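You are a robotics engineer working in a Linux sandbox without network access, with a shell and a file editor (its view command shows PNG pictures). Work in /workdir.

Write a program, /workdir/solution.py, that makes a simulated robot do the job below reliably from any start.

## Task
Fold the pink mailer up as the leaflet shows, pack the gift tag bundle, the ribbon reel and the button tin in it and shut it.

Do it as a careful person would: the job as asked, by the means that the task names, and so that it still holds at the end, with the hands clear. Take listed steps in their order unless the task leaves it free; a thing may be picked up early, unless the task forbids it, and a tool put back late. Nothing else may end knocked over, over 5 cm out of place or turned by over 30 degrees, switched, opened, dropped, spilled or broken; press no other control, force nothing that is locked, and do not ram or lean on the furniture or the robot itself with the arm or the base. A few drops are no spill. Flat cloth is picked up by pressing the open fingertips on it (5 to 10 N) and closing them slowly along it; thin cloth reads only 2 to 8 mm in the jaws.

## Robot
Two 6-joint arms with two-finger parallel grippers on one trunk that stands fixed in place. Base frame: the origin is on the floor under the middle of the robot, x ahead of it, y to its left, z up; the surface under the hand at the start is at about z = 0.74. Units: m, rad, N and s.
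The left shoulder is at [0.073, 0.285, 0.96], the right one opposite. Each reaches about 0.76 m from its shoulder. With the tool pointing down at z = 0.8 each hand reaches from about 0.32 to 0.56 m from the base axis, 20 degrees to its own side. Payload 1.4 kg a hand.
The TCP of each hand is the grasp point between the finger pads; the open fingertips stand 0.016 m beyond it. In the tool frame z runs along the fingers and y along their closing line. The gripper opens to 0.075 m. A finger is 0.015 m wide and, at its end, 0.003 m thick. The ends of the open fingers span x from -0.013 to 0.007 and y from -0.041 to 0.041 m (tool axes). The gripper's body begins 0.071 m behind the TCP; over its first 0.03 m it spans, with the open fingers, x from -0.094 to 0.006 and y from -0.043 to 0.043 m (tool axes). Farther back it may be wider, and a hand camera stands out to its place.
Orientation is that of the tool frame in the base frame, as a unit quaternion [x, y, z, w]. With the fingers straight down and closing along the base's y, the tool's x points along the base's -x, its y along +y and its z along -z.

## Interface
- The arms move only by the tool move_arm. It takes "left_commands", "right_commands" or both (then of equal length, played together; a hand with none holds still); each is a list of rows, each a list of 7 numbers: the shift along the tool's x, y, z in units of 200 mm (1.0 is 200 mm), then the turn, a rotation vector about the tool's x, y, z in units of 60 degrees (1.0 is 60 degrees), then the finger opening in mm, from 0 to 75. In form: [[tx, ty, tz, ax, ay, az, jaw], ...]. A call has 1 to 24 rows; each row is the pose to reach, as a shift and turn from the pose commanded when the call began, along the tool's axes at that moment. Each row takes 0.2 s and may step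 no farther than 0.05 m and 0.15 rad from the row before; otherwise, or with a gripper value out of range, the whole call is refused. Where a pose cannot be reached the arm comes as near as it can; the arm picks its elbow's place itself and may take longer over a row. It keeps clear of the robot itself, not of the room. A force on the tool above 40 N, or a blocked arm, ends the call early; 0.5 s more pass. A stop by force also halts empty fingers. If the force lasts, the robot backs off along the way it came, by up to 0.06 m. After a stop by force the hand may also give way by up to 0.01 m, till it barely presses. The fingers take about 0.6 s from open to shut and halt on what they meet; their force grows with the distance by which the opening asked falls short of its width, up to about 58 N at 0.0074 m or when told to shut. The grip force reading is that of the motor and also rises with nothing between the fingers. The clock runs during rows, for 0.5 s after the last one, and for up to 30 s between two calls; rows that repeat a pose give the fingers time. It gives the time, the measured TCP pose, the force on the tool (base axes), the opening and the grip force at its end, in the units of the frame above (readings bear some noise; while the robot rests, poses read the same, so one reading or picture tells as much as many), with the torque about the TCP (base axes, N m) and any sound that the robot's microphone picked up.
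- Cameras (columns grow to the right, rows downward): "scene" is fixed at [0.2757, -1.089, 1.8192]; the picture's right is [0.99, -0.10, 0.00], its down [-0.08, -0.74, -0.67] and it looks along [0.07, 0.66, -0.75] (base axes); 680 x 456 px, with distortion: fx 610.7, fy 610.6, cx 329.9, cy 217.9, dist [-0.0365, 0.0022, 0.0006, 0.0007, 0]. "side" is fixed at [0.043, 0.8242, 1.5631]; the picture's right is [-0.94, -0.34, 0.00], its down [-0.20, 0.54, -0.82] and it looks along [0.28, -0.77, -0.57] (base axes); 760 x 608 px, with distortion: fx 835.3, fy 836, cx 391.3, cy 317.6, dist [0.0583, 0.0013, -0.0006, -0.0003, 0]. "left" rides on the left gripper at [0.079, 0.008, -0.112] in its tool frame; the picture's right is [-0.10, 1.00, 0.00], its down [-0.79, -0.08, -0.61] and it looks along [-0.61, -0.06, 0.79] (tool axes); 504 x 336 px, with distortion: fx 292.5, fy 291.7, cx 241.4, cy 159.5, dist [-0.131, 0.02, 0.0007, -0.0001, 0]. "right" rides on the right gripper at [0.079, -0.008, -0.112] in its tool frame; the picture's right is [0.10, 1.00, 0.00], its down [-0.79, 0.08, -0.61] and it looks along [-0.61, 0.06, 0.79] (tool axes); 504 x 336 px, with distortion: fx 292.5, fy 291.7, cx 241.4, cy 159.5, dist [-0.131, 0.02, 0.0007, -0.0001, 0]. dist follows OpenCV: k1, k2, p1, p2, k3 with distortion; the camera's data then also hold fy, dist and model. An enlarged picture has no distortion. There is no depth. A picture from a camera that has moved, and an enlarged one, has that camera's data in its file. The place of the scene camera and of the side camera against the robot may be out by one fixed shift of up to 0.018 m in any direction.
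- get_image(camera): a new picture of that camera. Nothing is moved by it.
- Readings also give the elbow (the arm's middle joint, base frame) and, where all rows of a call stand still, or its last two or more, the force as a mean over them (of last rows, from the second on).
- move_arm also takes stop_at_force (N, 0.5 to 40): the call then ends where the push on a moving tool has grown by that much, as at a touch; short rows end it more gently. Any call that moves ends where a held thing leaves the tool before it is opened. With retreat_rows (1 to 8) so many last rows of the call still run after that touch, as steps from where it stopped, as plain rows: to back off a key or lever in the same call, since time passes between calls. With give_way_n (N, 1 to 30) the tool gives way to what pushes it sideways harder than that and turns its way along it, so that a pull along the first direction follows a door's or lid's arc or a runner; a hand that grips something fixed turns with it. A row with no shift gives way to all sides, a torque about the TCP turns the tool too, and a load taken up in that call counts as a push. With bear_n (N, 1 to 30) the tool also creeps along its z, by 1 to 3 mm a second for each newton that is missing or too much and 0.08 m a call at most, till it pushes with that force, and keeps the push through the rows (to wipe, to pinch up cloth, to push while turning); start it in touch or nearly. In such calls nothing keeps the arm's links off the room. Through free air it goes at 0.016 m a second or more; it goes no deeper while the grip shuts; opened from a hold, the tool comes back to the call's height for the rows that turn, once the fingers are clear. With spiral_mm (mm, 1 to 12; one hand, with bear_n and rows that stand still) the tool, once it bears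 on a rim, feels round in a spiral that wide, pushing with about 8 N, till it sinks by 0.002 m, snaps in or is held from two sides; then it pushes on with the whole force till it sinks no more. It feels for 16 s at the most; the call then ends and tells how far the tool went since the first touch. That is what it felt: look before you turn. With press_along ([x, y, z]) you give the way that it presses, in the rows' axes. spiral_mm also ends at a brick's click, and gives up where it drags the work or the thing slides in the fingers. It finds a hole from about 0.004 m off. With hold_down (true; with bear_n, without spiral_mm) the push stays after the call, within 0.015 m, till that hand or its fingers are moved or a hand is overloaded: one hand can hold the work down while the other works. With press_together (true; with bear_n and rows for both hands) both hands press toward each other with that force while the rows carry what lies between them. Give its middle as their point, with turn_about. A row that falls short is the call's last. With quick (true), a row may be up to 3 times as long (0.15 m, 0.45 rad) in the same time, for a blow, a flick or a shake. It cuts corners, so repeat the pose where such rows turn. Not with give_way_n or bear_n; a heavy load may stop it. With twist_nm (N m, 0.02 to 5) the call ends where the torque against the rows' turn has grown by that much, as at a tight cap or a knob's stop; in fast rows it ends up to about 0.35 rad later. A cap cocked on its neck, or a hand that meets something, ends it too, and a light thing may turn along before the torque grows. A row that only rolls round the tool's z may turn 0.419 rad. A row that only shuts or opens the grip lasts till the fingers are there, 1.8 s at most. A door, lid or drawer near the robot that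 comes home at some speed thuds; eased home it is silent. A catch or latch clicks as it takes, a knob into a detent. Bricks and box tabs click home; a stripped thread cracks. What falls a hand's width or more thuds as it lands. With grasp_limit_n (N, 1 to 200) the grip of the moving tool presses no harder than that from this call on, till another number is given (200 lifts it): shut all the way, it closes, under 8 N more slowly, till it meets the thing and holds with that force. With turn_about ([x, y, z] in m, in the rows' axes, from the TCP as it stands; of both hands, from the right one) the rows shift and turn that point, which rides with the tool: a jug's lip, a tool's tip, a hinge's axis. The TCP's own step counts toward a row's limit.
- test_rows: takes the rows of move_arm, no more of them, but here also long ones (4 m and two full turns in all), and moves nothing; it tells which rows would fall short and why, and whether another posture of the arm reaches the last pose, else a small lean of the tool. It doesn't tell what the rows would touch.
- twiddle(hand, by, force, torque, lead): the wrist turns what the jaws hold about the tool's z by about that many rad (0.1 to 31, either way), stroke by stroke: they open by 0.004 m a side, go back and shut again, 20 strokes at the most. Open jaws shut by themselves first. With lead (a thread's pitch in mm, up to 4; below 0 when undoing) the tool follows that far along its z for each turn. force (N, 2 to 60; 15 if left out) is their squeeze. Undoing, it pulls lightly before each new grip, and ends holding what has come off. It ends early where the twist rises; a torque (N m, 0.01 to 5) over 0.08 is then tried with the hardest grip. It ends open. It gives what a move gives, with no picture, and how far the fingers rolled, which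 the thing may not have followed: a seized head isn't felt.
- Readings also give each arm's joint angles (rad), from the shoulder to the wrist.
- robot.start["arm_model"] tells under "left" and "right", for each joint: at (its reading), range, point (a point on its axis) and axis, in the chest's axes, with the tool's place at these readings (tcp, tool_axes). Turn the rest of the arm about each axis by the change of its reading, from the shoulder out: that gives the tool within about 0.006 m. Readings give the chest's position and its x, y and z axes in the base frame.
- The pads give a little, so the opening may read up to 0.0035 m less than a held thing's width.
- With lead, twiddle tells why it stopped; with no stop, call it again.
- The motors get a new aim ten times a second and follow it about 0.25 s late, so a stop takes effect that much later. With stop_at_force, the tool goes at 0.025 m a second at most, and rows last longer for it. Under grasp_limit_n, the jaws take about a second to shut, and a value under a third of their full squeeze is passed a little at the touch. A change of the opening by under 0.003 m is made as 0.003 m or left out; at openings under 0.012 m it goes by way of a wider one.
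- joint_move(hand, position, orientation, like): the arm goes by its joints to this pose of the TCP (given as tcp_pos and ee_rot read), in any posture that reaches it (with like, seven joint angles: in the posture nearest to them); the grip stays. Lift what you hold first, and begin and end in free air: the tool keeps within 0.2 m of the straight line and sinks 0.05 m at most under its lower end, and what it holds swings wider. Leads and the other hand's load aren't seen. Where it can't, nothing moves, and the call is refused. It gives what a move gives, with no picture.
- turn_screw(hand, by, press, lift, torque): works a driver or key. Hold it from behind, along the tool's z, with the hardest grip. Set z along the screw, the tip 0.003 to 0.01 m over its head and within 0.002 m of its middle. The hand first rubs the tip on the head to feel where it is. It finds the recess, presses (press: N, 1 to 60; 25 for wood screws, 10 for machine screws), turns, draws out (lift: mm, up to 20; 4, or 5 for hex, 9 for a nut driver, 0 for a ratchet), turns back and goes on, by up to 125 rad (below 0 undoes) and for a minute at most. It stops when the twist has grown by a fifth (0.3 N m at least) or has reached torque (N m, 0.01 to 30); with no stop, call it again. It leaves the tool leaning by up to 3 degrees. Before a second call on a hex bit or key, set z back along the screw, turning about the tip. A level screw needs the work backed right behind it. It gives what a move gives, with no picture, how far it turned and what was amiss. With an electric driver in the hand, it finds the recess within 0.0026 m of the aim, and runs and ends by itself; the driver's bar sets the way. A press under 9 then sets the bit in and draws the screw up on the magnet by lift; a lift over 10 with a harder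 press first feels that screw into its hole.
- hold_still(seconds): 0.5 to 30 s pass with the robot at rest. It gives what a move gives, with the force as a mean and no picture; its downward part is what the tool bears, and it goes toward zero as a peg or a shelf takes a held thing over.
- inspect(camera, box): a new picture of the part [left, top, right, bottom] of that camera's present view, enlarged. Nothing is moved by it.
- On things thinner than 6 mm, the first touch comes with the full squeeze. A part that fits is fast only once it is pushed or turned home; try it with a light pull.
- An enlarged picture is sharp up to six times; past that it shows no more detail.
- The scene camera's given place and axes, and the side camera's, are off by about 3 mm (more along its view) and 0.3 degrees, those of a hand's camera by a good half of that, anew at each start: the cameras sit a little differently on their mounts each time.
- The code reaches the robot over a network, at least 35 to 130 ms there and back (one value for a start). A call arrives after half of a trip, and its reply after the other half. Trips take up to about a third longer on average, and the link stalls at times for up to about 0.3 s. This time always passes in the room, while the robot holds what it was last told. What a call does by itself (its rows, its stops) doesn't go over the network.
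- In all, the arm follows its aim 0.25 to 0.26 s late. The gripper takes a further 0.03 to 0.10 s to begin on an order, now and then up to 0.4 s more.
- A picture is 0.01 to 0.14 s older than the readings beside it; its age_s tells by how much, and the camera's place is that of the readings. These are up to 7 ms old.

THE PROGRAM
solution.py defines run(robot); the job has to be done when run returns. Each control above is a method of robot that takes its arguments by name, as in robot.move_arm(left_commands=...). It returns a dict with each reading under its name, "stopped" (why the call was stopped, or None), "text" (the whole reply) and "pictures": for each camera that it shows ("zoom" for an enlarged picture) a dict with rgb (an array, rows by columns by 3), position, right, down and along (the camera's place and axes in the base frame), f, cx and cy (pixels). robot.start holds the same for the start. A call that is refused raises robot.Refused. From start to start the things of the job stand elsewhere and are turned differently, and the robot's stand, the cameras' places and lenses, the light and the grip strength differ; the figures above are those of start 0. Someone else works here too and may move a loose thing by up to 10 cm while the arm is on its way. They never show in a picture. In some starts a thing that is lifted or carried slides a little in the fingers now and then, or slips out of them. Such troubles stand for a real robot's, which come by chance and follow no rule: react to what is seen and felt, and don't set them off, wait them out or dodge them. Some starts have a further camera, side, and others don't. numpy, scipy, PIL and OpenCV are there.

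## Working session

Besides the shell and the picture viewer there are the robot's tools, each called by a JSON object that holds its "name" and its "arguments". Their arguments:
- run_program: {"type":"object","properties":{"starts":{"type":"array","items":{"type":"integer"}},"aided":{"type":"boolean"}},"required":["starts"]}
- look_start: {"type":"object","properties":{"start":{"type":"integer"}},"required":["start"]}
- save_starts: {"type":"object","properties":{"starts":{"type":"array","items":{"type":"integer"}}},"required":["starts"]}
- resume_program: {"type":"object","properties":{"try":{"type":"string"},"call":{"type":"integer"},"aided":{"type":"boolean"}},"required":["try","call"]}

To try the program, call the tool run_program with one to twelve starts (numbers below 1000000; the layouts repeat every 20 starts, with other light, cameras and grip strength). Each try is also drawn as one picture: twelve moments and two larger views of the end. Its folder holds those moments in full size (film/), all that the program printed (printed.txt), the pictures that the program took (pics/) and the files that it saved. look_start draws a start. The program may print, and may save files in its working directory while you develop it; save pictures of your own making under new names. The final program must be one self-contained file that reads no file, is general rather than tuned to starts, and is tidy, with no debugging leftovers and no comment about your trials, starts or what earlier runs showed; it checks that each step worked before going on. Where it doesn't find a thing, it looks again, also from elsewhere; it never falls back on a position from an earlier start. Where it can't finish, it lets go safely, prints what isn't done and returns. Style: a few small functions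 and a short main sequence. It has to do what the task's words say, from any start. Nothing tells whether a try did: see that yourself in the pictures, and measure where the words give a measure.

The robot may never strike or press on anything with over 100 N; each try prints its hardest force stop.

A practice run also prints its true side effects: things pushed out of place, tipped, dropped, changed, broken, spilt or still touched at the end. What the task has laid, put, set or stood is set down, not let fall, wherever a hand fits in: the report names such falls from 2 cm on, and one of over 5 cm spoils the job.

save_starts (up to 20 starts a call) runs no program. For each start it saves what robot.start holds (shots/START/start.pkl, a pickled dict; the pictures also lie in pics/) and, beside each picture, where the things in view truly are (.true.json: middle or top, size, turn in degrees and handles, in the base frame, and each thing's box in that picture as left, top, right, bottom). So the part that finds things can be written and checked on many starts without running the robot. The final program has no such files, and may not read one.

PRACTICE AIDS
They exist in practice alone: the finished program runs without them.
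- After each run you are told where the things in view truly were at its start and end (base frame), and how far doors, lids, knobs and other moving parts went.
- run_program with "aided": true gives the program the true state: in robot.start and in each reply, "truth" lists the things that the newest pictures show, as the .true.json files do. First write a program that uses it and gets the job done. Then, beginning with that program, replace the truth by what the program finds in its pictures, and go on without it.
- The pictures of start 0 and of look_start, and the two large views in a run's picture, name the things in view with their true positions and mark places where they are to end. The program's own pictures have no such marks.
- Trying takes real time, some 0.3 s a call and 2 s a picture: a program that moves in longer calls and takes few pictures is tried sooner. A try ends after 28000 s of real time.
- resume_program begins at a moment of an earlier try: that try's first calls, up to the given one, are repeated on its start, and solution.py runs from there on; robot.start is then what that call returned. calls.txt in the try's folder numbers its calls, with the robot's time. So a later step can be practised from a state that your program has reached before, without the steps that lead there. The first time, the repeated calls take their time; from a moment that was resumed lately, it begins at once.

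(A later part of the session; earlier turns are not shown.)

```bash
cd /workdir; cat dev/job.py
```

```text
def turned(arm, yaw=0, ahead=0, inward=0):
    """Fingers down, the wide side turned by yaw from ahead to the other arm, then pointing ahead and to the other arm."""
    return rot(-Y, ahead) @ rot(X, -arm.sign * inward) @ rot(Z, -arm.sign * yaw) @ DOWN


def polar(r, deg):
    return r * np.array([np.cos(np.radians(deg)), np.sin(np.radians(deg))])


def lifted(T, z):
    return pose(z * Z) @ T


def until(done, act, trouble, tries=3):
    """Acts until the result is seen to be there."""
    for _ in range(tries):
        if done():
            return
        act()
    if not done():
        raise Failed(trouble)


class Bench:
    """The mailer's place and folds, and the basic moves on it. Places are in mm in the mailer's frame, v toward the arm's own side."""

    def __init__(self, robot):
        self.rig = Rig(robot)
        self.eyes = Eyes(self.rig)
        self.left, self.right = self.rig.arms
        self.angles = dict.fromkeys(PANELS, 0.0)
        self.holder = None

    def at(self, arm, p, yaw=0, ahead=0, inward=0, finger=0):
        """The tool pose that has the fingertips' middle, or a point so many mm along the jaws from it, at p."""
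        mirror = np.array([1, arm.sign, 1]) / 1000
        return self.B @ pose(mirror * p, turned(arm, yaw, ahead, inward)) @ pose(-mirror * Y * finger)

    def spot(self, arm, panel, p, **angles):
        """Where a place on the flat blank comes to lie, and the way its panel faces."""
        mirror = np.array([1, arm.sign, 1]) / 1000
        T = frames({**self.angles, **angles})[panel]
        return app(T, mirror * p) / mirror, self.B[:3, :3] @ T[:3, 2]

    def grip(self, arm, panel, p, way, face, **angles):
        """The tool pose with the fingers along a panel's two faces, their tips at its flat place p and pointing this way."""
        z = np.r_[polar(1, way) * [1, arm.sign], 0]
        y = -face * arm.sign * Z
        return self.B @ frames({**self.angles, **angles})[panel] @ pose(np.array([p[0], p[1] * arm.sign, 1.5]) / 1000, np.c_[np.cross(y, z), y, z])

    def on_front(self, arm, **angles):
        return self.grip(arm, 'front', (-76, 42), -38, -1, **angles)

    def wrench(self, T, force, p):
        """The load at the fingertips of the pose T when the tool pushes with force (mailer's axes) through the point p."""
        F = self.B[:3, :3] @ force
        return np.r_[F, np.cross(app(self.B, np.divide(p, 1000)) - T[:3, 3], F)]

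    def stand_by(self, *arms):
        """Takes free hands beside the mailer, where their cameras see it."""
        self.rig.move({a: self.at(a, (-20, 205, 125), 65, 5, 28) for a in arms}, jaw={a: 60 for a in arms}, free=True)

    def look(self, **loose):
        """Measures the mailer's place and folds; loose tells by how many degrees a hinge may have moved."""
        if self.holder:
            self.follow()
        self.B, self.angles = self.eyes.measure(self.B, self.angles, loose)
        if self.holder:
            self.held = inv(self.B) @ self.holder.tip()

    def follow(self):
        """Notes how the mailer has moved with the hand that holds it."""
        T = self.holder.tip()
        R = rot(Z, heading(T @ inv(self.held)))
        self.B = pose(np.r_[(T[:3, 3] - R @ self.held[:3, 3])[:2], TABLE], R)

    def pinch(self, arm, grip, hinges):
        """Takes a panel by its faces. grip gives the pose that holds it, the pose to shut from, the way out and the opening."""
        for _ in range(3):
            T, around, out, width = grip()
            self.rig.move({arm: [pose(out * d) @ around for d in (0.085, 0.045)]}, jaw={arm: width}, free=True)
            self.rig.move({arm: around}, step=0.012)
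            self.rig.move({arm: T}, jaw={arm: 0}, step=0.003, wait=3, grasp_limit_n=200)
            if 1 < arm.width < 5:
                return
            self.release(arm, out)
            self.stand_by(arm)
            self.look(**hinges)
        raise Failed('the fingers do not get hold of the card')

    def release(self, arm, out):
        self.rig.move({arm: arm.goal}, jaw={arm: 22}, wait=1)
        self.rig.move({arm: [pose(out * d) @ arm.goal for d in (0.04, 0.08)]}, step=0.02)

    def slide(self, arm, B):
        """Slides the mailer over the table by a pinched wall."""
        self.rig.move({arm: [T @ inv(self.B) @ arm.goal for T in divide(self.B, [B], 0.02, 0.1)]})
        self.B = B

    def hold(self, arm, forward=0):
        """Has this hand hold the mailer by its front wall, square to the robot, and the other stand by."""
        if self.holder is not arm:
            self.let_go()
            self.look(front=8, back=8)
            self.pinch(arm, lambda: (self.on_front(arm), self.on_front(arm), Z, 26), {'front': 15})
            self.angles['front'] = 90
            self.rig.move({arm: self.on_front(arm)})
            self.slide(arm, pose([self.station + forward, 0, TABLE]))
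            self.rig.move({arm: arm.goal}, push={arm: -3 * Z})
            self.holder, self.held = arm, inv(self.B) @ arm.goal
            self.stand_by(self.left if arm is self.right else self.right)
            self.look(back=8)

    def let_go(self):
        if self.holder:
            self.follow()
            arm, self.holder = self.holder, None
            self.release(arm, unit(Z - arm.goal[:3, 2]))
            self.stand_by(arm)

    def stroke(self, arm, path, forces=None, **options):
        """Pushes along a path with these forces while the other hand bears the opposite load."""
        forces = [np.zeros(3)] * len(path) if forces is None else list(forces)
        T = self.holder.goal
        back = [np.r_[-F - 3 * Z, -np.cross(P[:3, 3] - T[:3, 3], F) * Z] for P, F in zip(path, forces)]
        self.rig.move({arm: list(path), self.holder: [T] * len(path)}, push={arm: forces, self.holder: back}, **options)


class Walls(Bench):
    """From the flat blank to upright front and back walls."""

    def flip(self, arm, panel, p, yaw, way, side, width, tilt):
        """Starts a fold on the flat blank: one fingertip presses at p, the other takes the panel's edge and swings it up."""
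        def place(z, t, w):
            return self.at(arm, (*p, z), yaw, *np.multiply(way, t), finger=side * w / 2)

        def press(T):
            return self.wrench(T, -17 * Z, (p[0], p[1] * arm.sign, 0))
        rig, wide = self.rig, width + 6
        rig.move({arm: [place(80, -4, wide), place(30, -4, wide)]}, jaw={arm: wide}, free=True)
        self.look()
        rig.move({arm: [place(30, -4, wide), place(16, -4, wide)]})
        rig.settle([arm])
        rig.move({arm: place(2, -4, wide)}, step=0.006)
        rig.move({arm: arm.goal}, push={arm: press(arm.goal)})
        rig.play({arm: [arm.qc] * 2}, {arm: [0, 0]}, grasp_limit_n=9)
        path = [place(2, t, width - 4) for t in (-2, *range(0, tilt, 3), tilt)]
        rig.move({arm: path}, push={arm: [press(T) for T in path]}, wait=2, grasp_limit_n=13)
        rig.play({arm: [arm.qc]}, {arm: [arm.width + 8]})
        rig.move({arm: [arm.goal, arm.goal @ pose([0, 0, -0.03]), place(80, tilt / 2, width)]}, step=0.02, grasp_limit_n=200)
        self.stand_by(arm)
        self.angles[panel] = max(self.angles[panel], 10)
        self.look(**{panel: 10})

    def start_folds(self):
        for arm, panel, *how in ((self.right, 'front', (-39, 40), 90, (-1, 0), 1, 66, 30),
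                                 (self.right, 'innerR', (-15, 140), 0, (0, -1), -1, 65, 36),
                                 (self.left, 'innerL', (-15, 140), 0, (0, -1), -1, 65, 36)):
            until(lambda: self.angles[panel] > 9, lambda: self.flip(arm, panel, *how), 'a wall does not come off the table', 5)

    def raise_base(self, top=75):
        """Starts the back crease: with the back wall pinned, the base is swung up by the front wall's raised edge."""
        def place(u, z):
            return self.at(arm, (u, 25, z), 90, 10, 30)

        def pin(z):
            return self.at(other, (90, 40, z), 90, 0, 30)

        def behind(back, front=27):
            edge = np.array([51.3, 1.5]) + polar(102.6, 180 - back) + polar(53.4, 180 - back - front) + polar(4.5, 270 - back - front)
            return place(*(edge - polar(12, 180 - max(back + front, 73))))
        rig, (other, arm) = self.rig, self.rig.arms
        rig.move({other: [pin(100), pin(35)]}, jaw={other: 0}, free=True)
        rig.move({other: pin(5)}, step=0.006)
        rig.move({other: pin(5)}, push={other: -15 * Z})
        rig.move({arm: [place(-120, 80), place(-116, 25)]}, jaw={arm: 0}, free=True)
        rig.move({arm: place(-113, 5)}, step=0.008)
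        angles = np.linspace(0, top, 11)
        arc = [behind(a) for a in angles]
        rig.move({arm: arc}, push={arm: [self.B[:3, 0] * f for f in np.interp(angles, (0, 15, 75), (1, 2, 3))]}, step=0.01, wait=8)
        rig.move({arm: [pose(self.B[:3, 0] * -0.012) @ T for T in arc[:3:-1]] + [self.at(arm, (-75, 70, 150), 90, 5, 35)]}, step=0.02)
        rig.move({other: [pin(z) for z in (5, 20, 120)]}, step=0.02)
        self.angles.update(back=38, base=38)
        self.stand_by(other, arm)
        self.look(base=20, back=20, front=8)

    def bend(self, arm, pose_at, start, top, brace):
        """Turns a pinched wall from start to top and back to its new rest; the base bears on the table at brace."""
        def load(a, rest):
            moment = 0.0075 * max(0, min(a - rest, 0.32 * a + 10))
            return self.wrench(pose_at(a), -moment / 0.103 * Z, brace) + self.wrench(pose_at(a), -1.5 * Z, np.multiply(brace, [-1, 1, 1]))
        up, down = np.linspace(start, top, 12)[1:], np.linspace(top, 90, 6)[1:]
        self.rig.move({arm: [pose_at(a) for a in up]}, push={arm: [load(a, 20) for a in up]}, wait=10)
        self.rig.move({arm: arm.goal}, push={arm: arm.load - np.r_[3 * Z, 0, 0, 0]})
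        self.rig.robot.hold_still(seconds=15)
        self.rig.move({arm: [pose_at(a) for a in down]}, push={arm: [load(a, 90) for a in down]})

    def fold_front(self):
        """Takes the front wall while the base stands up, lays the base down and folds the wall well past upright."""
        def grip():
            rest = self.angles['front']
            front = max(rest, 78 - self.angles['base'])
            T, mid = self.on_front(arm, front=front), self.on_front(arm, front=(front + 3 * rest) / 4)
            return T, pose(mid[:3, 3], T[:3, :3]), unit(Z - 0.45 * self.B[:3, 0]), 26 + (front - rest) / 2
        arm = self.right
        self.pinch(arm, grip, {'base': 15, 'back': 15, 'front': 15})
        base, start = self.angles['base'], self.B
        front, path = max(self.angles['front'], 78 - base), []
        for s in np.linspace(0, 1, 8)[1:]:
            self.B = blend(start, pose([self.station - 0.03, 0.01, TABLE], rot(Z, -22)), s ** 2)
            path.append(self.on_front(arm, front=front + s * (90 - front), base=(1 - s) * base))
        self.rig.move({arm: path}, step=0.02)
        self.angles.update({'base': 0, 'front': 90, 'back': 32, 'front earL': -10, 'front earR': -10})
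        self.bend(arm, lambda a: self.on_front(arm, front=a), 90, 156, (51, -40, 0))
        self.slide(arm, pose([self.station - 0.01, -0.01, TABLE], rot(Z, 16)))
        self.holder, self.held = arm, inv(self.B) @ arm.goal
        self.stand_by(self.left)
        self.look(back=10, front=4)

    def fold_back(self):
        """Folds the back wall well past upright by its left ear."""
        def pose_at(back, ear=None):
            ear = np.interp(back, (35, 90, 130, 158), (22, 3, -12, -36)) if ear is None else ear
            return self.grip(arm, 'back earL', (80, 112), -126, 1, **{'back': back, 'back earL': ear})

        def grip():
            T, mid = pose_at(self.angles['back']), pose_at(self.angles['back'], 5)
            return T, pose(mid[:3, 3], T[:3, :3]), unit(-mid[:3, 2] + 0.15 * Z), 28
        arm = self.left
        self.pinch(arm, grip, {'back': 15, 'back earL': 15})
        self.let_go()
        self.bend(arm, pose_at, self.angles['back'], 158, (-51, 90, 0))
        self.release(arm, -arm.goal[:3, 2])
        self.angles.update(front=87, back=87)
        self.stand_by(arm)
        self.look(back=10, front=8, **{'back earL': 10})

    def fold_walls(self):
        until(lambda: self.angles['base'] > 22, self.raise_base, 'the back crease does not give')
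        self.fold_front()
        self.fold_back()
        if min(self.angles['front'], self.angles['back']) < 65:
            raise Failed('the front and back walls do not stay up')


class Tray(Walls):
    """The ears and the double side walls."""

    # The inner fingertip's v and z, the tool's lean inward and ahead, the opening, and the push inward and down.
    ROLL = np.array([(197, 5, 45, 12, 0, 0.5, 0), (186, 12, 45, 12, 0, 0.5, -0.5), (182, 31, 45, 14, 0, 0.5, -0.5), (171, 55, 43, 16, 10, 0.7, -0.5),
                     (154, 77, 40, 18, 30, 1, -0.3), (130, 91, 38, 20, 47, 1, 0), (101, 98, 36, 23, 60, 1.2, 0.5), (70, 98, 35, 26, 67, 1, 1),
                     (52, 83, 35, 28, 63, 1, 1.5), (44, 63, 32, 30, 60, 0, 2), (44, 43, 20, 30, 54, 0, 2.5), (50, 25, 7, 30, 45, 0, 2.5),
                     (55, 13, -3, 30, 41, 0, 2), (64, 10, -3, 30, 32, 0, 0), (75, 10, 1, 30, 20, 0, -0.5), (84.7, 11, 4, 30, 10, 0, -0.5)])

    def fold_ear(self, arm, wall, top=162):
        def behind(angle, out=0, up=0):
            p, way = self.spot(arm, ear, (62 if wall == 'back' else -62, 123 + out, -4), **{ear: angle})
            return self.at(arm, p + up * Z, -62, np.interp(angle, (0, 90, 155), (-14, 18, 35) if wall == 'back' else (30, 12, -10)), 31), way
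        rig, ear = self.rig, wall + ' ear' + arm.tag
        rest = self.angles[ear]
        self.follow()
        rig.move({arm: self.at(arm, (-40, 190, 85), -62, 15, 31)}, jaw={arm: 0}, free=True)
        rig.move({arm: [behind(rest - 18, *more)[0] for more in ((45, 45), (20, 15), (0, 0))]}, step=0.02)
        angles = (*np.arange(rest, top, 9), top)
        path, ways = zip(*[behind(a) for a in angles])
        self.stroke(arm, path, [w * np.interp(a - rest, (0, 20, 150), (0, 0.3, 0.7)) for a, w in zip(angles, ways)], step=0.006)
        self.follow()
        arm.goal = behind(top)[0]
        rig.settle([arm], 0.002)
        rig.robot.hold_still(seconds=3)
        self.stroke(arm, [behind(a)[0] for a in (135, 115, 95, 78)] + [behind(60, 25, 25)[0]], step=0.012)
        self.angles[ear] = 88

    def fold_ears(self):
        def fold():
            for wall in ('front', 'back'):
                if self.angles[wall + ' ear' + arm.tag] < 65:
                    self.fold_ear(arm, wall)
            self.rig.move({arm: self.at(arm, (-30, 190, 90), -40, 15, 31)}, free=True)
            self.stand_by(arm)
            self.look(back=12, **dict.fromkeys(ears, 25))
        for arm, other in (self.rig.arms, self.rig.arms[::-1]):
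            ears = ['front ear' + arm.tag, 'back ear' + arm.tag]
            self.hold(other)
            until(lambda: min(self.angles[e] for e in ears) >= 65, fold, 'an ear does not stay in')

    def right_back(self, arm):
        """Pushes the back wall upright by the lid's wing."""
        def behind(back, out=0):
            return self.at(arm, self.spot(arm, 'lid', (135, 100 + out, -5), back=back)[0], 0, np.interp(back, (50, 100), (0, 8)), 58)
        rest = self.angles['back']
        self.rig.move({arm: [behind(95, 85), behind(rest - 10, 55), behind(rest - 10)]}, jaw={arm: 0}, step=0.02)
        self.rig.move({arm: [behind(a) for a in np.linspace(rest, 97, 4)]}, step=0.01, wait=5)
        self.rig.move({arm: [behind(72), behind(72, 60), behind(100, 85)]}, step=0.02)
        self.angles['back'] = 86
        self.stand_by(arm)
        self.look(back=10)

    def roll(self, arm, keys):
        path = [self.at(arm, (-6, v, z), 0, ahead, inward, -width / 2) for v, z, inward, ahead, width, _, _ in keys]
        self.stroke(arm, path, [self.B[:3, :3] @ [0, -arm.sign * k[5], -k[6]] for k in keys], step=0.007, jaw={arm: keys[:, 4]})

    def fold_side(self, arm):
        """Rolls a side wall up and over the ears, squeezes its two halves together and presses its tab home."""
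        rig = self.rig
        if self.angles['back'] < 83:
            self.right_back(arm)
        rig.move({arm: [self.at(arm, (-6, v, z), 0, 12, 45) for v, z in ((232, 70), (224, 22))]}, jaw={arm: 0}, step=0.025)
        rig.move({arm: self.at(arm, (-6, 219, 4), 0, 12, 45)}, step=0.006)
        self.roll(arm, self.ROLL[:12])
        for _ in range(3):
            self.roll(arm, self.ROLL[12:])
            rig.move({arm: arm.goal}, jaw={arm: 0}, wait=2)
            if arm.width < 12:
                break
        rig.move({arm: arm.goal}, jaw={arm: 24}, wait=1)
        rig.move({arm: [lifted(arm.goal, z) for z in (0.05, 0.085)]}, step=0.02)
        self.angles.update({name + arm.tag: 90 for name in ('outer', 'top', 'inner', 'front ear', 'back ear')}, back=90)
        self.seat_tab(arm)

    def seat_tab(self, arm):
        def over(z):
            return self.at(arm, (0, 85.5, z), 70, 10, 15)
        rig = self.rig
        self.follow()
        rig.move({arm: [over(95), over(72)]}, jaw={arm: 0}, free=True)
        rig.settle([arm])
        rig.move({arm: over(59)}, step=0.005)
        rig.move({arm: over(57)}, push={arm: -12 * Z}, wait=3)
        rig.move({arm: [over(z) for z in (57, 70, 110)]}, step=0.02)
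        self.stand_by(arm)
        self.look(**{'outer' + arm.tag: 15, 'inner' + arm.tag: 10, 'back': 4})

    def fold_sides(self):
        for arm, other in (self.rig.arms[::-1], self.rig.arms):
            self.hold(other)
            self.fold_side(arm)
            if abs(self.angles['outer' + arm.tag] - 90) > 12:
                raise Failed('the %s side wall does not lock' % arm.side)


class Lid(Tray):
    """The wings, the tuck flap and the lid."""

    def start_wing(self, arm, top=104):
        def pose_at(angle):
            return self.grip(arm, wing, (160, 106), -130, 1, **{wing: angle})

        def grip():
            T = pose_at(self.angles[wing])
            return T, T, -T[:3, 2], 26
        wing = 'wing' + arm.tag
        self.pinch(arm, grip, {wing: 20, 'lid': 6})
        self.rig.move({arm: [pose_at(a) for a in np.linspace(self.angles[wing], top, 9)[1:]]}, wait=4)
        self.rig.move({arm: [pose_at(a) for a in (80, 0.55 * top)]})
        self.release(arm, -arm.goal[:3, 2])
        self.angles[wing] = 0.55 * top

    def fold_wing(self, arm, top=162):
        def behind(angle, out=0):
            p, way = self.spot(arm, wing, (153, 114 + out, -3.5), **{wing: angle, 'lid': self.angles['lid'] + np.interp(angle, (100, 150), (0, -5))})
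            return self.at(arm, p, 70, np.interp(angle, (0, 90, 160), (-6, 20, 35)), 50), way
        rig, wing = self.rig, 'wing' + arm.tag
        if self.angles[wing] < 40:
            self.start_wing(arm)
        rest = self.angles[wing]
        self.follow()
        rig.move({arm: [behind(a, out)[0] for a, out in ((rest - 15, 55), (rest - 25, 25), (rest - 22, 0))]}, jaw={arm: 0}, step=0.02)
        angles = (*np.arange(rest, top, 9), top)
        path, ways = zip(*[behind(a) for a in angles])
        self.stroke(arm, path, [w * np.interp(a, (rest, 100), (0.5, 3)) for a, w in zip(angles, ways)], step=0.006)
        rig.robot.hold_still(seconds=2)
        self.stroke(arm, [behind(a)[0] for a in (135, 115, 95, 78)] + [behind(50, 35)[0]], step=0.012)
        self.angles[wing] = 90
        self.stand_by(arm)
        self.look(lid=4, **{wing: 15})

    def fold_wings(self):
        for arm, other in (self.rig.arms, self.rig.arms[::-1]):
            self.hold(other, 0.02)
            self.look(lid=4, **{'wing' + arm.tag: 6})
            until(lambda: self.angles['wing' + arm.tag] > 83, lambda: self.fold_wing(arm), 'a wing does not stay in')

    def start_flap(self, arm):
        def pose_at(lid, flap):
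            return self.grip(arm, 'flap', (226, 40), -142, 1, lid=lid, flap=flap)

        def grip():
            T = pose_at(self.angles['lid'], self.angles['flap'])
            return T, T, unit(Z - T[:3, 2]), 26
        self.rig.move({arm: self.at(arm, (10, 160, 200), 70, 10, 45)}, free=True)
        self.pinch(arm, grip, {'lid': 8, 'flap': 20})
        self.stroke(arm, [pose_at(-18 * s, 96 * s) for s in np.linspace(0, 1, 9)[1:]], [self.B[:3, 0] * f for f in np.linspace(1, 3, 8)], wait=10)
        self.stroke(arm, [pose_at(-9, 75), pose_at(0, 55)])
        self.release(arm, -arm.goal[:3, 2])
        self.angles.update(lid=0, flap=50)

    def astride(self, arm, lid, flap, lean=0, r=36, lift=1, behind=0):
        """The pose and opening with one finger behind the lid and the other's tip on the flap's outside."""
        F = frames({**self.angles, 'lid': lid, 'flap': flap})
        R = F['lid'][:3, :3] @ rot(Y, lean)
        tip = app(F['flap'], np.array([204 + r, 25 * arm.sign, -lift]) / 1000)
        width = (app(inv(F['lid']), tip)[2] + behind / 1000) / R[:, 2].dot(F['lid'][:3, 2])
        return self.B @ pose(tip - R[:, 2] * width / 2, R @ rot(Y, 90) @ turned(arm, 90, 0, 30)), 1000 * width

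    def fold_flap(self, arm):
        """Rolls the tuck flap in and keeps it so between the fingers."""
        self.start_flap(arm)
        self.follow()
        rest, lid = self.angles['flap'] + 4, self.angles['lid'] - 2
        T, width = self.astride(arm, lid, rest, 0, 39, 12, 6)
        self.rig.move({arm: [lifted(T, 0.04), T]}, jaw={arm: width + 4}, step=0.02)
        angles = np.linspace(rest, 132, 9)
        path, widths = zip(*[self.astride(arm, lid + np.interp(a, (rest, rest + 10, 90), (0, 5, 6)), a, 0, np.interp(a, (90, 120), (39, 36)),
                                          np.interp(a, (60, 110), (4, 1)), np.interp(a, (90, 120), (6, 1))) for a in angles])
        self.stroke(arm, path, [-Z * np.interp(a, (rest, 95, 132), (1, 4, 3)) for a in angles], step=0.006, jaw={arm: widths})
        self.angles.update(lid=6, flap=134)

    def on_lid(self, arm, lid, ahead, width):
        """The pose with one fingertip on the lid and the other finger in front."""
        tip = self.spot(arm, 'lid', (170, 25, -1), lid=lid)[0]
        return self.at(arm, tip - rot(-Y, ahead) @ X * width / 2, 90, ahead, 30)

    def lower_lid(self, arm):
        """Swings the lid down between the fingers, lets the flap in behind the front wall and presses it home."""
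        rig = self.rig
        path, widths = zip(*[self.astride(arm, a, 130, max(0, a - 40)) for a in (12, 18, 26, 34, 42, 50)])
        rig.move({arm: list(path)}, jaw={arm: widths}, push={arm: [self.wrench(T, -2.5 * Z, (-51, 25 * arm.sign, 0)) for T in path]}, step=0.01)
        self.B = self.B @ pose([-0.012, 0, 0])
        self.angles.update(lid=45, flap=140)
        self.look(lid=10, flap=10)
        keys = np.array([(60, 38, 31), (72, 28, 33), (75, 14, 46), (83, 10, 58), (92, 10, 58)])
        rig.move({arm: [self.on_lid(arm, *k) for k in keys]}, jaw={arm: keys[:, 2]}, push={arm: -4.5 * Z}, step=0.005)
        rig.move({arm: arm.goal}, push={arm: -12 * Z}, wait=4)
        rig.move({arm: [lifted(arm.goal, z) for z in (0, 0.015, 0.09)]}, step=0.015)
        self.angles.update(lid=90, flap=90, wingL=90, wingR=90)

    def shut(self):
        self.fold_flap(self.right)
        self.let_go()
        self.lower_lid(self.right)
        self.stand_by(self.right)
        self.look(lid=25)
        if self.angles['lid'] < 84:
            raise Failed('the lid does not stay shut')
```

```bash
cd /workdir; cat dev/main.py dev/cal.py dev/dbg.py dev/off.py
```

```text
class Job(Lid):
    """Making room, packing, and the order of the steps."""

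    def step_aside(self):
        self.rig.move({a: pose([0.29, 0.3 * a.sign, 0.95], DOWN) for a in self.rig.arms}, jaw={a: 70 for a in self.rig.arms}, free=True)

    def find(self, name):
        """A thing's place on the table and the hand on its side; it is looked for from several places."""
        for y in (0.3, 0.45, 0.18, 0.3):
            T = find_thing(self.eyes.around(), name, (self.foot / 2 + 0.08, 0, TABLE), (self.foot / 2 - 0.08, 0.7))
            if T is not None:
                return T, self.left if T[1, 3] > 0 else self.right
            self.rig.move({a: easy(a, np.array([0.33, y * a.sign, 0.97])) for a in self.rig.arms}, jaw={a: 70 for a in self.rig.arms}, free=True)
        raise Failed('the %s is not in sight' % name)

    def sight(self, arm, name, T):
        """The thing's place as the hand above it sees it, or None if it has gone."""
        seen = find_thing([self.eyes.hand(arm)], name, T[:3, 3], (0.03, 0.03))
        return seen if seen is not None and gap(seen, T)[0] < 0.025 else None

    def shove(self, arm, name, T, target):
        """Slides a thing over the table under the shut fingertips."""
        def over(p, z):
            return easy(arm, np.r_[p[:2], TABLE + TALL + z], 0, 10)
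        rig = self.rig
        rig.move({arm: [over(T[:3, 3], 0.12), over(T[:3, 3], 0.045)]}, jaw={arm: 60}, free=True)
        T = self.sight(arm, name, T)
        if T is not None:
            p = T[:3, 3]
            rig.move({arm: over(p, 0.02)}, jaw={arm: 0}, wait=2)
            rig.settle([arm], 0.003, 2)
            rig.move({arm: over(p, 0)}, step=0.008)
            rig.move({arm: over(p, 0)}, push={arm: -3 * Z})
            corner = np.array([p[0], target[1]]) if abs(target[1]) > abs(p[1]) else (p[:2] + target) / 2
            rig.move({arm: [over(corner, 0), over(target, 0)]}, push={arm: -3 * Z}, step=0.02)
            rig.move({arm: [over(target, z) for z in (0, 0.015, 0.1)]}, step=0.02)
        self.step_aside()

    def make_room(self):
        """Slides the things that lie where the folding goes on to the sides."""
        for _ in range(7):
            places = {name: self.find(name) for name in THINGS}
            inside = [name for name, (T, _) in places.items() if abs(T[1, 3]) < np.interp(T[0, 3] - self.station, (0.06, 0.12), (0.325, 0.26))]
            if not inside:
                return
            name = max(inside, key=lambda n: abs(places[n][0][1, 3]))
            T, arm = places[name]
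            spots = [np.array([self.station + x, y * arm.sign]) for x, y in ((0.13, 0.3), (0.07, 0.36), (-0.02, 0.37), (0.13, 0.42))]
            others = [P[:2, 3] for n, (P, _) in places.items() if n != name]
            self.shove(arm, name, T, max(spots, key=lambda s: min(0.085, *[np.linalg.norm(s - o) for o in others])))
        raise Failed('there is no room to fold')

    def drag(self, target):
        """Slides the flat blank over the table under two fingertips."""
        def spots(T, z):
            return {a: easy(a, app(T, [0.02, 0.105 * a.sign, z]), 0, 25) for a in rig.arms}
        rig = self.rig
        press = {a: -4 * Z for a in rig.arms}
        rig.move(spots(self.B, 0.05), jaw={a: 0 for a in rig.arms}, free=True)
        self.look()
        rig.move(spots(self.B, 0.03))
        rig.move(spots(self.B, 0.003), step=0.01)
        rig.move(spots(self.B, 0.003), push=press)
        steps = [spots(T, 0.003) for T in divide(self.B, [target], 0.015, 0.1)]
        way = {a: unit((steps[-1][a] - a.goal)[:3, 3] + 1e-6) for a in rig.arms}
        rig.move({a: [s[a] for s in steps] for a in rig.arms}, push={a: press[a] + 1.5 * way[a] for a in rig.arms})
        p = [a.tip()[:3, 3] for a in rig.arms]
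        rig.move({a: [lifted(a.tip(), z) for z in (0.005, 0.07)] for a in rig.arms}, jaw={a: 40 for a in rig.arms})
        v = unit((p[0] - p[1]) * [1, 1, 0])
        self.B = pose(np.r_[(p[0] + p[1])[:2] / 2, TABLE], np.c_[np.cross(v, Z), v, Z]) @ pose([-0.02, 0, 0])
        self.look()

    def lay_out(self):
        """Finds the blank, learns how arms and cameras truly stand, and lays the blank before the robot."""
        def placed():
            shift, turn = gap(self.B, target)
            return shift < 0.02 and turn < 0.1 and self.B[0, 3] < target[0, 3] + 0.008
        self.step_aside()
        self.B = self.eyes.survey(find_blank(self.eyes.around()), [((-40, 110, 130), -20, 10, 0), ((0, 110, 80), -70, 20, 0), ((-30, 110, 90), 0, 0, 40)])
        self.step_aside()
        self.foot = find_leaflet(self.eyes.around())
        self.station = np.interp(self.foot, (0.55, 0.62, 0.72, 0.8), (0.37, 0.42, 0.42, 0.47))
        self.make_room()
        target = pose([min(self.foot - 0.275, self.station + 0.005), 0, TABLE], rot(Z, -6))
        until(placed, lambda: self.drag(target), 'the blank does not slide into place', 4)
        self.B = self.eyes.survey(self.B, [((-30, 110, 80), 0, 0, 40), ((-40, 120, 70), 35, 0, 0), ((40, 100, 50), 0, 35, 0),
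                                           ((-60, 100, 70), -90, 5, 15), ((-20, 150, 100), 0, 10, 0), ((0, 70, 40), -40, 40, 0)])
        self.stand_by(*self.rig.arms)

    def grasp(self, arm, name, T, lean):
        """The best tool pose to take a thing by, or None if there is none."""
        options = []
        for yaw in np.array([0, 180]) + heading(T) if name == 'gift tag bundle' else np.arange(-90, 91, 15):
            G = pose(T[:3, 3], rot(Z, yaw)) @ pose([0, 0, 0.004], rot(-Y, lean) @ DOWN)
            q, (off, askew) = arm.solve(lifted(G, 0.05), arm.rest)
            fingers = app(G, [[0, y, 0] for y in (-0.04, 0.04)])
            room = min([np.linalg.norm(fingers - P[:3, 3], axis=1).min() for n, P in self.loose.items() if n != name] + [0.05])
            body = app(inv(self.B) @ G, [[0.09, 0, -0.14], [-0.098, 0, -0.073], [0, 0.05, -0.03], [0, -0.05, -0.03]])
            if off < 0.001 and askew < 0.03 and room > 0.036 and (np.abs(body[:, :2]) > [0.09, 0.15]).any(1).all():
                options.append((min(np.r_[q - arm.range[:, 0], arm.range[:, 1] - q].min(), 0.5) + 20 * room - 0.001 * abs(heading(G @ pose(R=DOWN))), G))
        return max(options, key=lambda o: o[0])[1] if options else None

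    def stow(self, name, v):
        """Takes a thing from the table and sets it down in the tray, v mm to the left of its middle."""
        rig, width = self.rig, THINGS[name][0]
        yaw, ahead, inward = (0, 33, 0) if name == 'gift tag bundle' else (90, 0, 20)
        self.step_aside()
        self.loose = {n: self.find(n)[0] for n in self.loose}
        T = self.loose[name]
        arm = self.left if T[1, 3] > 0 else self.right
        G = self.grasp(arm, name, T, ahead + inward)
        if G is None:
            return self.shove(arm, name, T, np.array([self.station - 0.02, (0.24 if abs(T[1, 3]) > 0.28 else 0.31) * arm.sign]))
        rig.move({arm: [lifted(G, 0.13), lifted(G, 0.055)]}, jaw={arm: min(width + 24, 72)}, free=True)
        T = self.sight(arm, name, T)
        G = None if T is None else self.grasp(arm, name, T, ahead + inward)
        if G is None:
            return rig.move({arm: lifted(arm.goal, 0.08)})
        rig.move({arm: lifted(G, 0.03)})
        rig.settle([arm], 0.002, 2)
        rig.move({arm: G}, step=0.008)
        rig.move({arm: G}, jaw={arm: 0}, wait=3, grasp_limit_n=18)
        goal = self.at(arm, (0, v * arm.sign, 6), yaw, ahead, inward)
        carried = abs(arm.width - width + 1.5) < 4 and rig.move({arm: [lifted(G, 0.02), lifted(G, 0.085), lifted(goal, 0.08)]}, step=0.025, carry=True)
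        if carried:
            rig.settle([arm], 0.0015, 2)
            carried = arm.width > width - 8 and rig.move({arm: goal}, step=0.008, carry=True)
        rig.move({arm: arm.goal}, jaw={arm: width + 9}, wait=1, grasp_limit_n=200)
        rig.move({arm: [lifted(arm.goal, z) for z in (0.03, 0.085)]}, step=0.015)
        self.stand_by(*rig.arms)
        self.look()

    def packed(self, name):
        """Whether the thing is seen to lie on the tray's floor."""
        T = find_thing(self.eyes.close(self.B, self.angles), name, self.B[:3, 3] + CARD * Z, (0.03, 0.07), PINK)
        return T is not None

    def pack(self):
        self.let_go()
        self.look()
        self.loose = dict.fromkeys(THINGS)
        for name, v in zip(THINGS, (0, 48, -47)):
            until(lambda: self.packed(name), lambda: self.stow(name, v), 'the %s does not get into the mailer' % name, 6)
            del self.loose[name]

    def steps(self):
        return [('lay the blank out', self.lay_out), ('start the folds', self.start_folds), ('fold the front and back walls', self.fold_walls),
                ('fold the ears', self.fold_ears), ('fold the side walls', self.fold_sides), ('pack the things', self.pack),
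                ('fold the wings', self.fold_wings), ('shut the lid', self.shut)]
def heading(B):
    return np.degrees(logm(B)[2])


def tilted(yaw, ahead=0, left=0):
    """Fingers down, turned by yaw, then pointing so many degrees ahead and to the left."""
    return rot(-Y, ahead) @ rot(X, left) @ rot(Z, yaw) @ DOWN


def easy(arm, p, yaw=0, lean=0):
    """The fingertip at p, leaning away from the shoulder by lean degrees, or more where the reach asks for it."""
    out = np.r_[(p - arm.points[0])[:2], 0]
    lean = np.clip((np.linalg.norm(out) + 0.5 * (p[2] - TABLE) - 0.44) / 0.0042, lean, 55)
    return pose(p, rot(np.cross(out, Z), lean) @ rot(Z, yaw) @ DOWN)


class Eyes:
    """The cameras, and what their pictures of the flat blank tell about the arms' true joint angles."""

    def __init__(self, rig):
        self.rig = rig
        self.fixed = {k: prepared(c, (0.012, 0.006), c['position']) for k, c in rig.robot.start['pictures'].items() if k not in SIDES}
        self.shift = {k: np.eye(4) for k in self.fixed}
        self.views, self.places = [], []

    def hand(self, arm, doubt=(0.002, 0.008)):
        reply = self.rig.robot.get_image(camera=arm.side)
        self.last = reply
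        cam = prepared(reply['pictures'][arm.side], doubt, None)
        cam = carried(cam, arm.true(arm.q) @ arm.mount @ inv(arm.read))
        return {**cam, 'pivot': cam['position']}

    def zoom(self, name, P, doubt=(0.001, 0.001)):
        """An enlarged picture, from a fixed camera, of the points P."""
        cam = self.fixed[name]
        size = np.array(cam['red'].shape[::-1])
        u = project(carried(cam, self.shift[name]), P).clip(0, size)
        if np.ptp(u, axis=0).min() < 20:
            return None
        self.last = self.rig.robot.inspect(camera=name, box=[int(x) for x in (*u.min(0), *u.max(0))])
        cam = carried(prepared(self.last['pictures']['zoom'], doubt, None), self.shift[name])
        return {**cam, 'pivot': cam['position']}

    def sight(self, arm):
        """Notes where the hand's camera truly is against the flat blank."""
        cam = self.hand(arm, (0.015, 0.06))
        B = self.places[-1]
        for guess in (B, find_blank([cam], B)[0]):
            _, _, (shift,), info, share = fit_mailer([cam], guess, {}, {}, (1e-6, 1e-6), (0.025, 0.016, 0.01, 0.006, 0.004, 0.002, 0.002))
            good, every = np.sum([(0, 1), *share.values()], 0)
            print('   sight', arm.side, good, every)
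            if good > 50 and good > 0.5 * every:
                T = inv(guess) @ shift @ arm.true(arm.q) @ arm.mount
                turn = np.kron(np.eye(2), guess[:3, :3])
                doubt = turn.T @ np.linalg.inv(info)[3:, 3:] @ turn + np.diag(np.repeat([0.0007, 0.003], 3) ** 2)
                self.views.append((arm, arm.q, len(self.places) - 1, T, app(inv(guess) @ shift, cam['pivot']), np.linalg.inv(np.linalg.cholesky(doubt))))
                return True
        return False

    def calibrate(self):
        """Finds the joints' offsets, the cameras' seats and the blank's places that best explain all sights."""
        arms, start = self.rig.arms, list(self.places)
        sigma = np.r_[np.tile(np.r_[0.01, 0.012, 0.012, 0.05, 0.04, 0.03, 0.012, 0.012, 0.008, [0.0016] * 3, [0.003] * 3], 2), np.tile([0.03, 0.03, 0.1], len(start))]

        def misfit(x):
            x = x * sigma
            for arm, part in zip(arms, x[:30].reshape(2, 15)):
                arm.offset, arm.seat, arm.mount = part[:6], part[6:9], nudge(part[9:], np.array([0.079, 0, -0.112]))
            self.places = [nudge(np.r_[d[:2], 0, 0, 0, d[2]], B[:3, 3]) @ B for d, B in zip(x[30:].reshape(-1, 3), start)]
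            out = [x / sigma]
            for arm, q, k, T, pivot, weight in self.views:
                D = inv(self.places[k]) @ arm.true(q) @ arm.mount @ inv(T)
                out.append(weight @ np.r_[app(D, pivot) - pivot, logm(D)])
            return np.concatenate(out)
        r = misfit(least_squares(misfit, np.zeros(len(sigma)), loss='soft_l1', f_scale=2).x)
        print('   calib', [(np.degrees(a.offset).round(1).tolist(), (a.seat * 1000).round().tolist()) for a in arms], r[len(sigma):].reshape(-1, 6).std(1).round(1), bp(self.places[-1]))
        for arm in arms:
            arm.goal = arm.tip()
        return self.places[-1]


def survey(rig, eyes, B, views):
    """Looks at the flat blank from several sides with both hands and gives its place."""
    eyes.places.append(B)
    for p, yaw, lean, left in views:
        poses = {}
        for a in rig.arms:
            T = easy(a, B[:3, 3] + np.multiply(p, [1, a.sign, 1]) / 1000, yaw * a.sign, lean)
            poses[a] = about(T[:3, 3], rot(X, -left * a.sign)) @ T
        rig.move(poses, free=True)
        for a in rig.arms:
            eyes.sight(a)
        B = eyes.calibrate()
    return B


def drag(rig, B, target):
    """Slides the flat blank over the table under two fingertips."""
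    def spots(T, z):
        return {a: easy(a, app(T, [0.02, 0.105 * a.sign, z]), 0, 25) for a in rig.arms}
    press = {a: -4 * Z for a in rig.arms}
    rig.move(spots(B, 0.03), jaw={a: 0 for a in rig.arms}, free=True)
    rig.move(spots(B, 0.003), step=0.01)
    rig.move(spots(B, 0.003), push=press)
    steps = [spots(T, 0.003) for T in divide(B, [target], 0.015, 0.1)]
    way = {a: unit((steps[-1][a] - a.goal)[:3, 3] + 1e-6) for a in rig.arms}
    rig.move({a: [s[a] for s in steps] for a in rig.arms}, push={a: press[a] + 1.5 * way[a] for a in rig.arms})
    p = [a.tip()[:3, 3] for a in rig.arms]
    rig.move(spots(target, 0.04))
    v = unit((p[0] - p[1]) * [1, 1, 0])
    return pose(np.r_[(p[0] + p[1])[:2] / 2, TABLE], np.c_[np.cross(v, Z), v, Z]) @ pose([-0.02, 0, 0])
from scipy.optimize import least_squares
def hand(p,yaw=0,lean=0,toward=0):
    """box-frame tip pose (mm). yaw: turn about the vertical; then the tool leans so it points 'toward' (deg azimuth) by lean."""
    d=rot(Z,toward)@X
    return pose(np.array(p,float)/1000,rot(np.cross(d,Z),lean)@rot(Z,yaw)@DOWN)
def truth_box(r):
    m=[t for t in r['truth'] if t['name']=='pink mailer']
    return pose([*m[0]['centre'][:2],0.74],rot(Z,m[0]['yaw']+90))@pose([-.0513*(1-np.cos(np.radians(m[0]['tilt']))),0,0]) if m else None
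def short(n): return ''.join(w[0].upper() if w in('left','right') else w[:2] for w in n.split()[2:] if w not in('wall',))
def angles(r): return {short(t['name']):t['now'] for t in r['truth'] if 'now' in t and 'mailer' in t['name']}
T0=[]
def tell(r,label):
    s=''
    if 'truth' in r:
        m=[t for t in r['truth'] if t['name']=='pink mailer']
        if m: s='box %s tilt %s z %.0f '%(bp(truth_box(r)),m[0]['tilt'],m[0]['centre'][2]*1e3-740)
        s+=' '.join('%s=%.0f'%kv for kv in sorted(angles(r).items()) if abs(kv[1])>0.6 and not (kv[0][1:] in('baea','frea','in','ou','to') and 84<kv[1]<96))
    print('[%s]'%label,s)
def snap(eyes,B,label='',cam='side',box=((-.11,.2),(-.2,.2),(0,.12))):
    if cam in SIDES: c=eyes.hand(eyes.rig.arms[SIDES.index(cam)])
    else: c=eyes.zoom(cam,app(B,[[a,b,z] for a in box[0] for b in box[1] for z in box[2]]))
    tell(eyes.last,label);return c
def where(rig,B,a,label='',at=(0,0,0)):
    print('  ',label,a.side[0],'tip',(app(inv(B)@a.tip(),np.array(at)/1000)*1000).round(1),'err',(B[:3,:3].T@(a.tip()-a.goal)[:3,3]*1000).round(1),'F',(B[:3,:3].T@a.force).round(1),'w%.1f'%a.width)
import os,copy
class Count:
    def __init__(s,robot,n=0): s.r=robot;s.n=n;s.start=robot.start;s.Refused=robot.Refused
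    def __getattr__(s,k):
        f=getattr(s.r,k)
        def g(**kw):
            s.n+=1;return f(**kw)
        return g
import io
class _P(pickle.Pickler):
    def persistent_id(s,o):
        if isinstance(o,Count): return 'robot'
        if isinstance(o,type) and o.__name__ in('Arm','Rig','Eyes','Job'): return o.__name__
    def reducer_override(s,o):
        if type(o).__name__ in('Arm','Rig','Eyes','Job'): return object.__new__,(type(o),),o.__dict__
        return NotImplemented
def save(rig,name,**kw):
    with open('/workdir/ck/%s.pkl'%name,'wb') as f: _P(f).dump((rig,rig.robot.n,kw))
    print('CHECKPOINT',name,'call',rig.robot.n)
def load(robot,name):
    c=Count(robot)
    class U(pickle.Unpickler):
        def persistent_load(s,k): return c if k=='robot' else globals()[k]
    rig,c.n,kw=U(open('/workdir/ck/%s.pkl'%name,'rb')).load()
    return rig,kw

def tilt(yaw,lu,lv):
    """turned by yaw about the vertical, then pointing lv deg toward +v and lu deg toward +u"""
    return rot(-Y,lu)@rot(X,lv)@rot(Z,yaw)@DOWN
def put(p,R,at=(0,0,0)):
    return pose(np.array(p,float)/1000,R)@pose(-np.array(at,float)/1000)
def draw(cam,B,ang,scale=1):
    im=cv2.resize(cam['rgb'][...,::-1],None,fx=scale,fy=scale).copy();m=match_edges(cam,B,ang,0.002)
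    if m:
        for u,d,f in zip((project(cam,m[1])+.5)*scale-.5,m[3],m[4]): cv2.circle(im,(int(u[0]*8),int(u[1]*8)),9,(0,255,0) if f and abs(d)<.0012 else (255,0,0),-1,cv2.LINE_AA,3)
    return im
def true_blank(s):
    import json,glob
    for f in glob.glob('/workdir/shots/%d/pics/*.true.json'%s):
        d=json.load(open(f));B=truth_box({'truth':d if isinstance(d,list) else d.get('things',d)})
        if B is not None: return B
def bp(B): return '(%.1f %.1f %.1f)'%(B[0,3]*1e3,B[1,3]*1e3,np.degrees(logm(B)[2]))
def flipR(out,s,lean,tl):
    out=np.array([*out,0.]);y=s*out;z=-Z;R0=np.c_[np.cross(y,z),y,z]
    return rot(np.cross(out,Z),tl)@rot(out,lean)@R0
def force_at(F,at):
    return lambda T:np.r_[F,np.cross(T[:3,:3]@np.array(at,float)/1000,F)]
def locate(eyes,B,ang,loose,arms,slack=(.02,.1),reaches=(0.03,0.02,0.012,0.008,0.005,0.003,0.002),label=''):
    cams=[eyes.hand(a) for a in arms]
    B,ang,sh,info,share=fit_mailer(cams,B,ang,loose,slack,reaches)
    print('   fit',bp(B),{k:round(ang[k],1) for k in loose},np.sum([(0,1),*share.values()],0));tell(eyes.last,label)
    return B,ang
def resync(rig,robot,n):
    rig.robot.n=n
    for a in rig.arms:
        a.update(robot.start);a.cmd,a.qc,a.goal=a.read.copy(),a.q.copy(),a.tip();a.jaw=a.width
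def tbox(eyes,B,Bt0):
    """the true box, in the gauge in which Bt0 is B"""
    T=truth_box(eyes.last);return pose((B-Bt0)[:3,3])@T if T is not None else B
KEY={'fr':'front','ba':'back','li':'lid','tufl':'flap'}
for t in'LR': KEY.update({t+'frea':'front ear'+t,t+'baea':'back ear'+t,t+'ou':'outer'+t,t+'to':'top'+t,t+'in':'inner'+t,t+'liwi':'wing'+t})
def true_angles(r): return {**{KEY.get(k,k):v for k,v in angles(r).items()},**{'base':t['tilt'] for t in r['truth'] if t['name']=='pink mailer'}}
def tipfix(arm,shift,B): return (B[:3,:3].T@(shift@arm.tip()-arm.tip())[:3,3]*1000).round(1)
def aided_look(self,arms,*a,**k):
    cams=[];Bt=None
    for arm in arms:
        cams.append(self.eyes.hand(arm,(0.003,0.01)));r=self.eyes.last;self.angles.update(true_angles(r));Bt=truth_box(r) if truth_box(r) is not None else Bt
    prior=self.B
    B0=self.gauge@Bt
    B,_,sh,info,share=fit_mailer(cams,B0,self.angles,{},(.005,.02),(0.012,0.008,0.005,0.003,0.002))
    tell(r,'look');print('     fit-true',bp(inv(B0)@B),'moved',bp(inv(prior)@B),'tipfix',[tipfix(a,s,B).tolist() for a,s in zip(arms,sh)],np.sum([(0,1),*share.values()],0))
    self.B=B
    with open('look%03d.pkl'%self.rig.robot.n,'wb') as f: pickle.dump(dict(cams=[{k:v for k,v in c.items() if k!='red'} for c in cams],prior=prior,B=B,B0=B0,angles=dict(self.angles)),f)
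def keep(job,name): save(job.rig,name,job=job)
def take(robot,name): return load(robot,name)[1]['job']
def variant():
    f='/workdir/ck/count';n=int(open(f).read());open(f,'w').write(str(n+1));return n
def job_from(robot,name):
    rig,kw=load(robot,name);job=Job();job.rig,job.eyes,job.B,job.angles=rig,kw['eyes'],kw['B'],{}
    job.gauge=pose((kw['B']-kw['Bt'][-1])[:3,3]);return job
Job.look=aided_look
for f in('core','box','vis','cal','job','dbg','geo'): exec(open('/workdir/dev/%s.py'%f).read())
class FakeRobot:
    start=pickle.load(open('/workdir/shots/1/start.pkl','rb'));Refused=None
rig=Rig(FakeRobot);L,R=rig.arms
```

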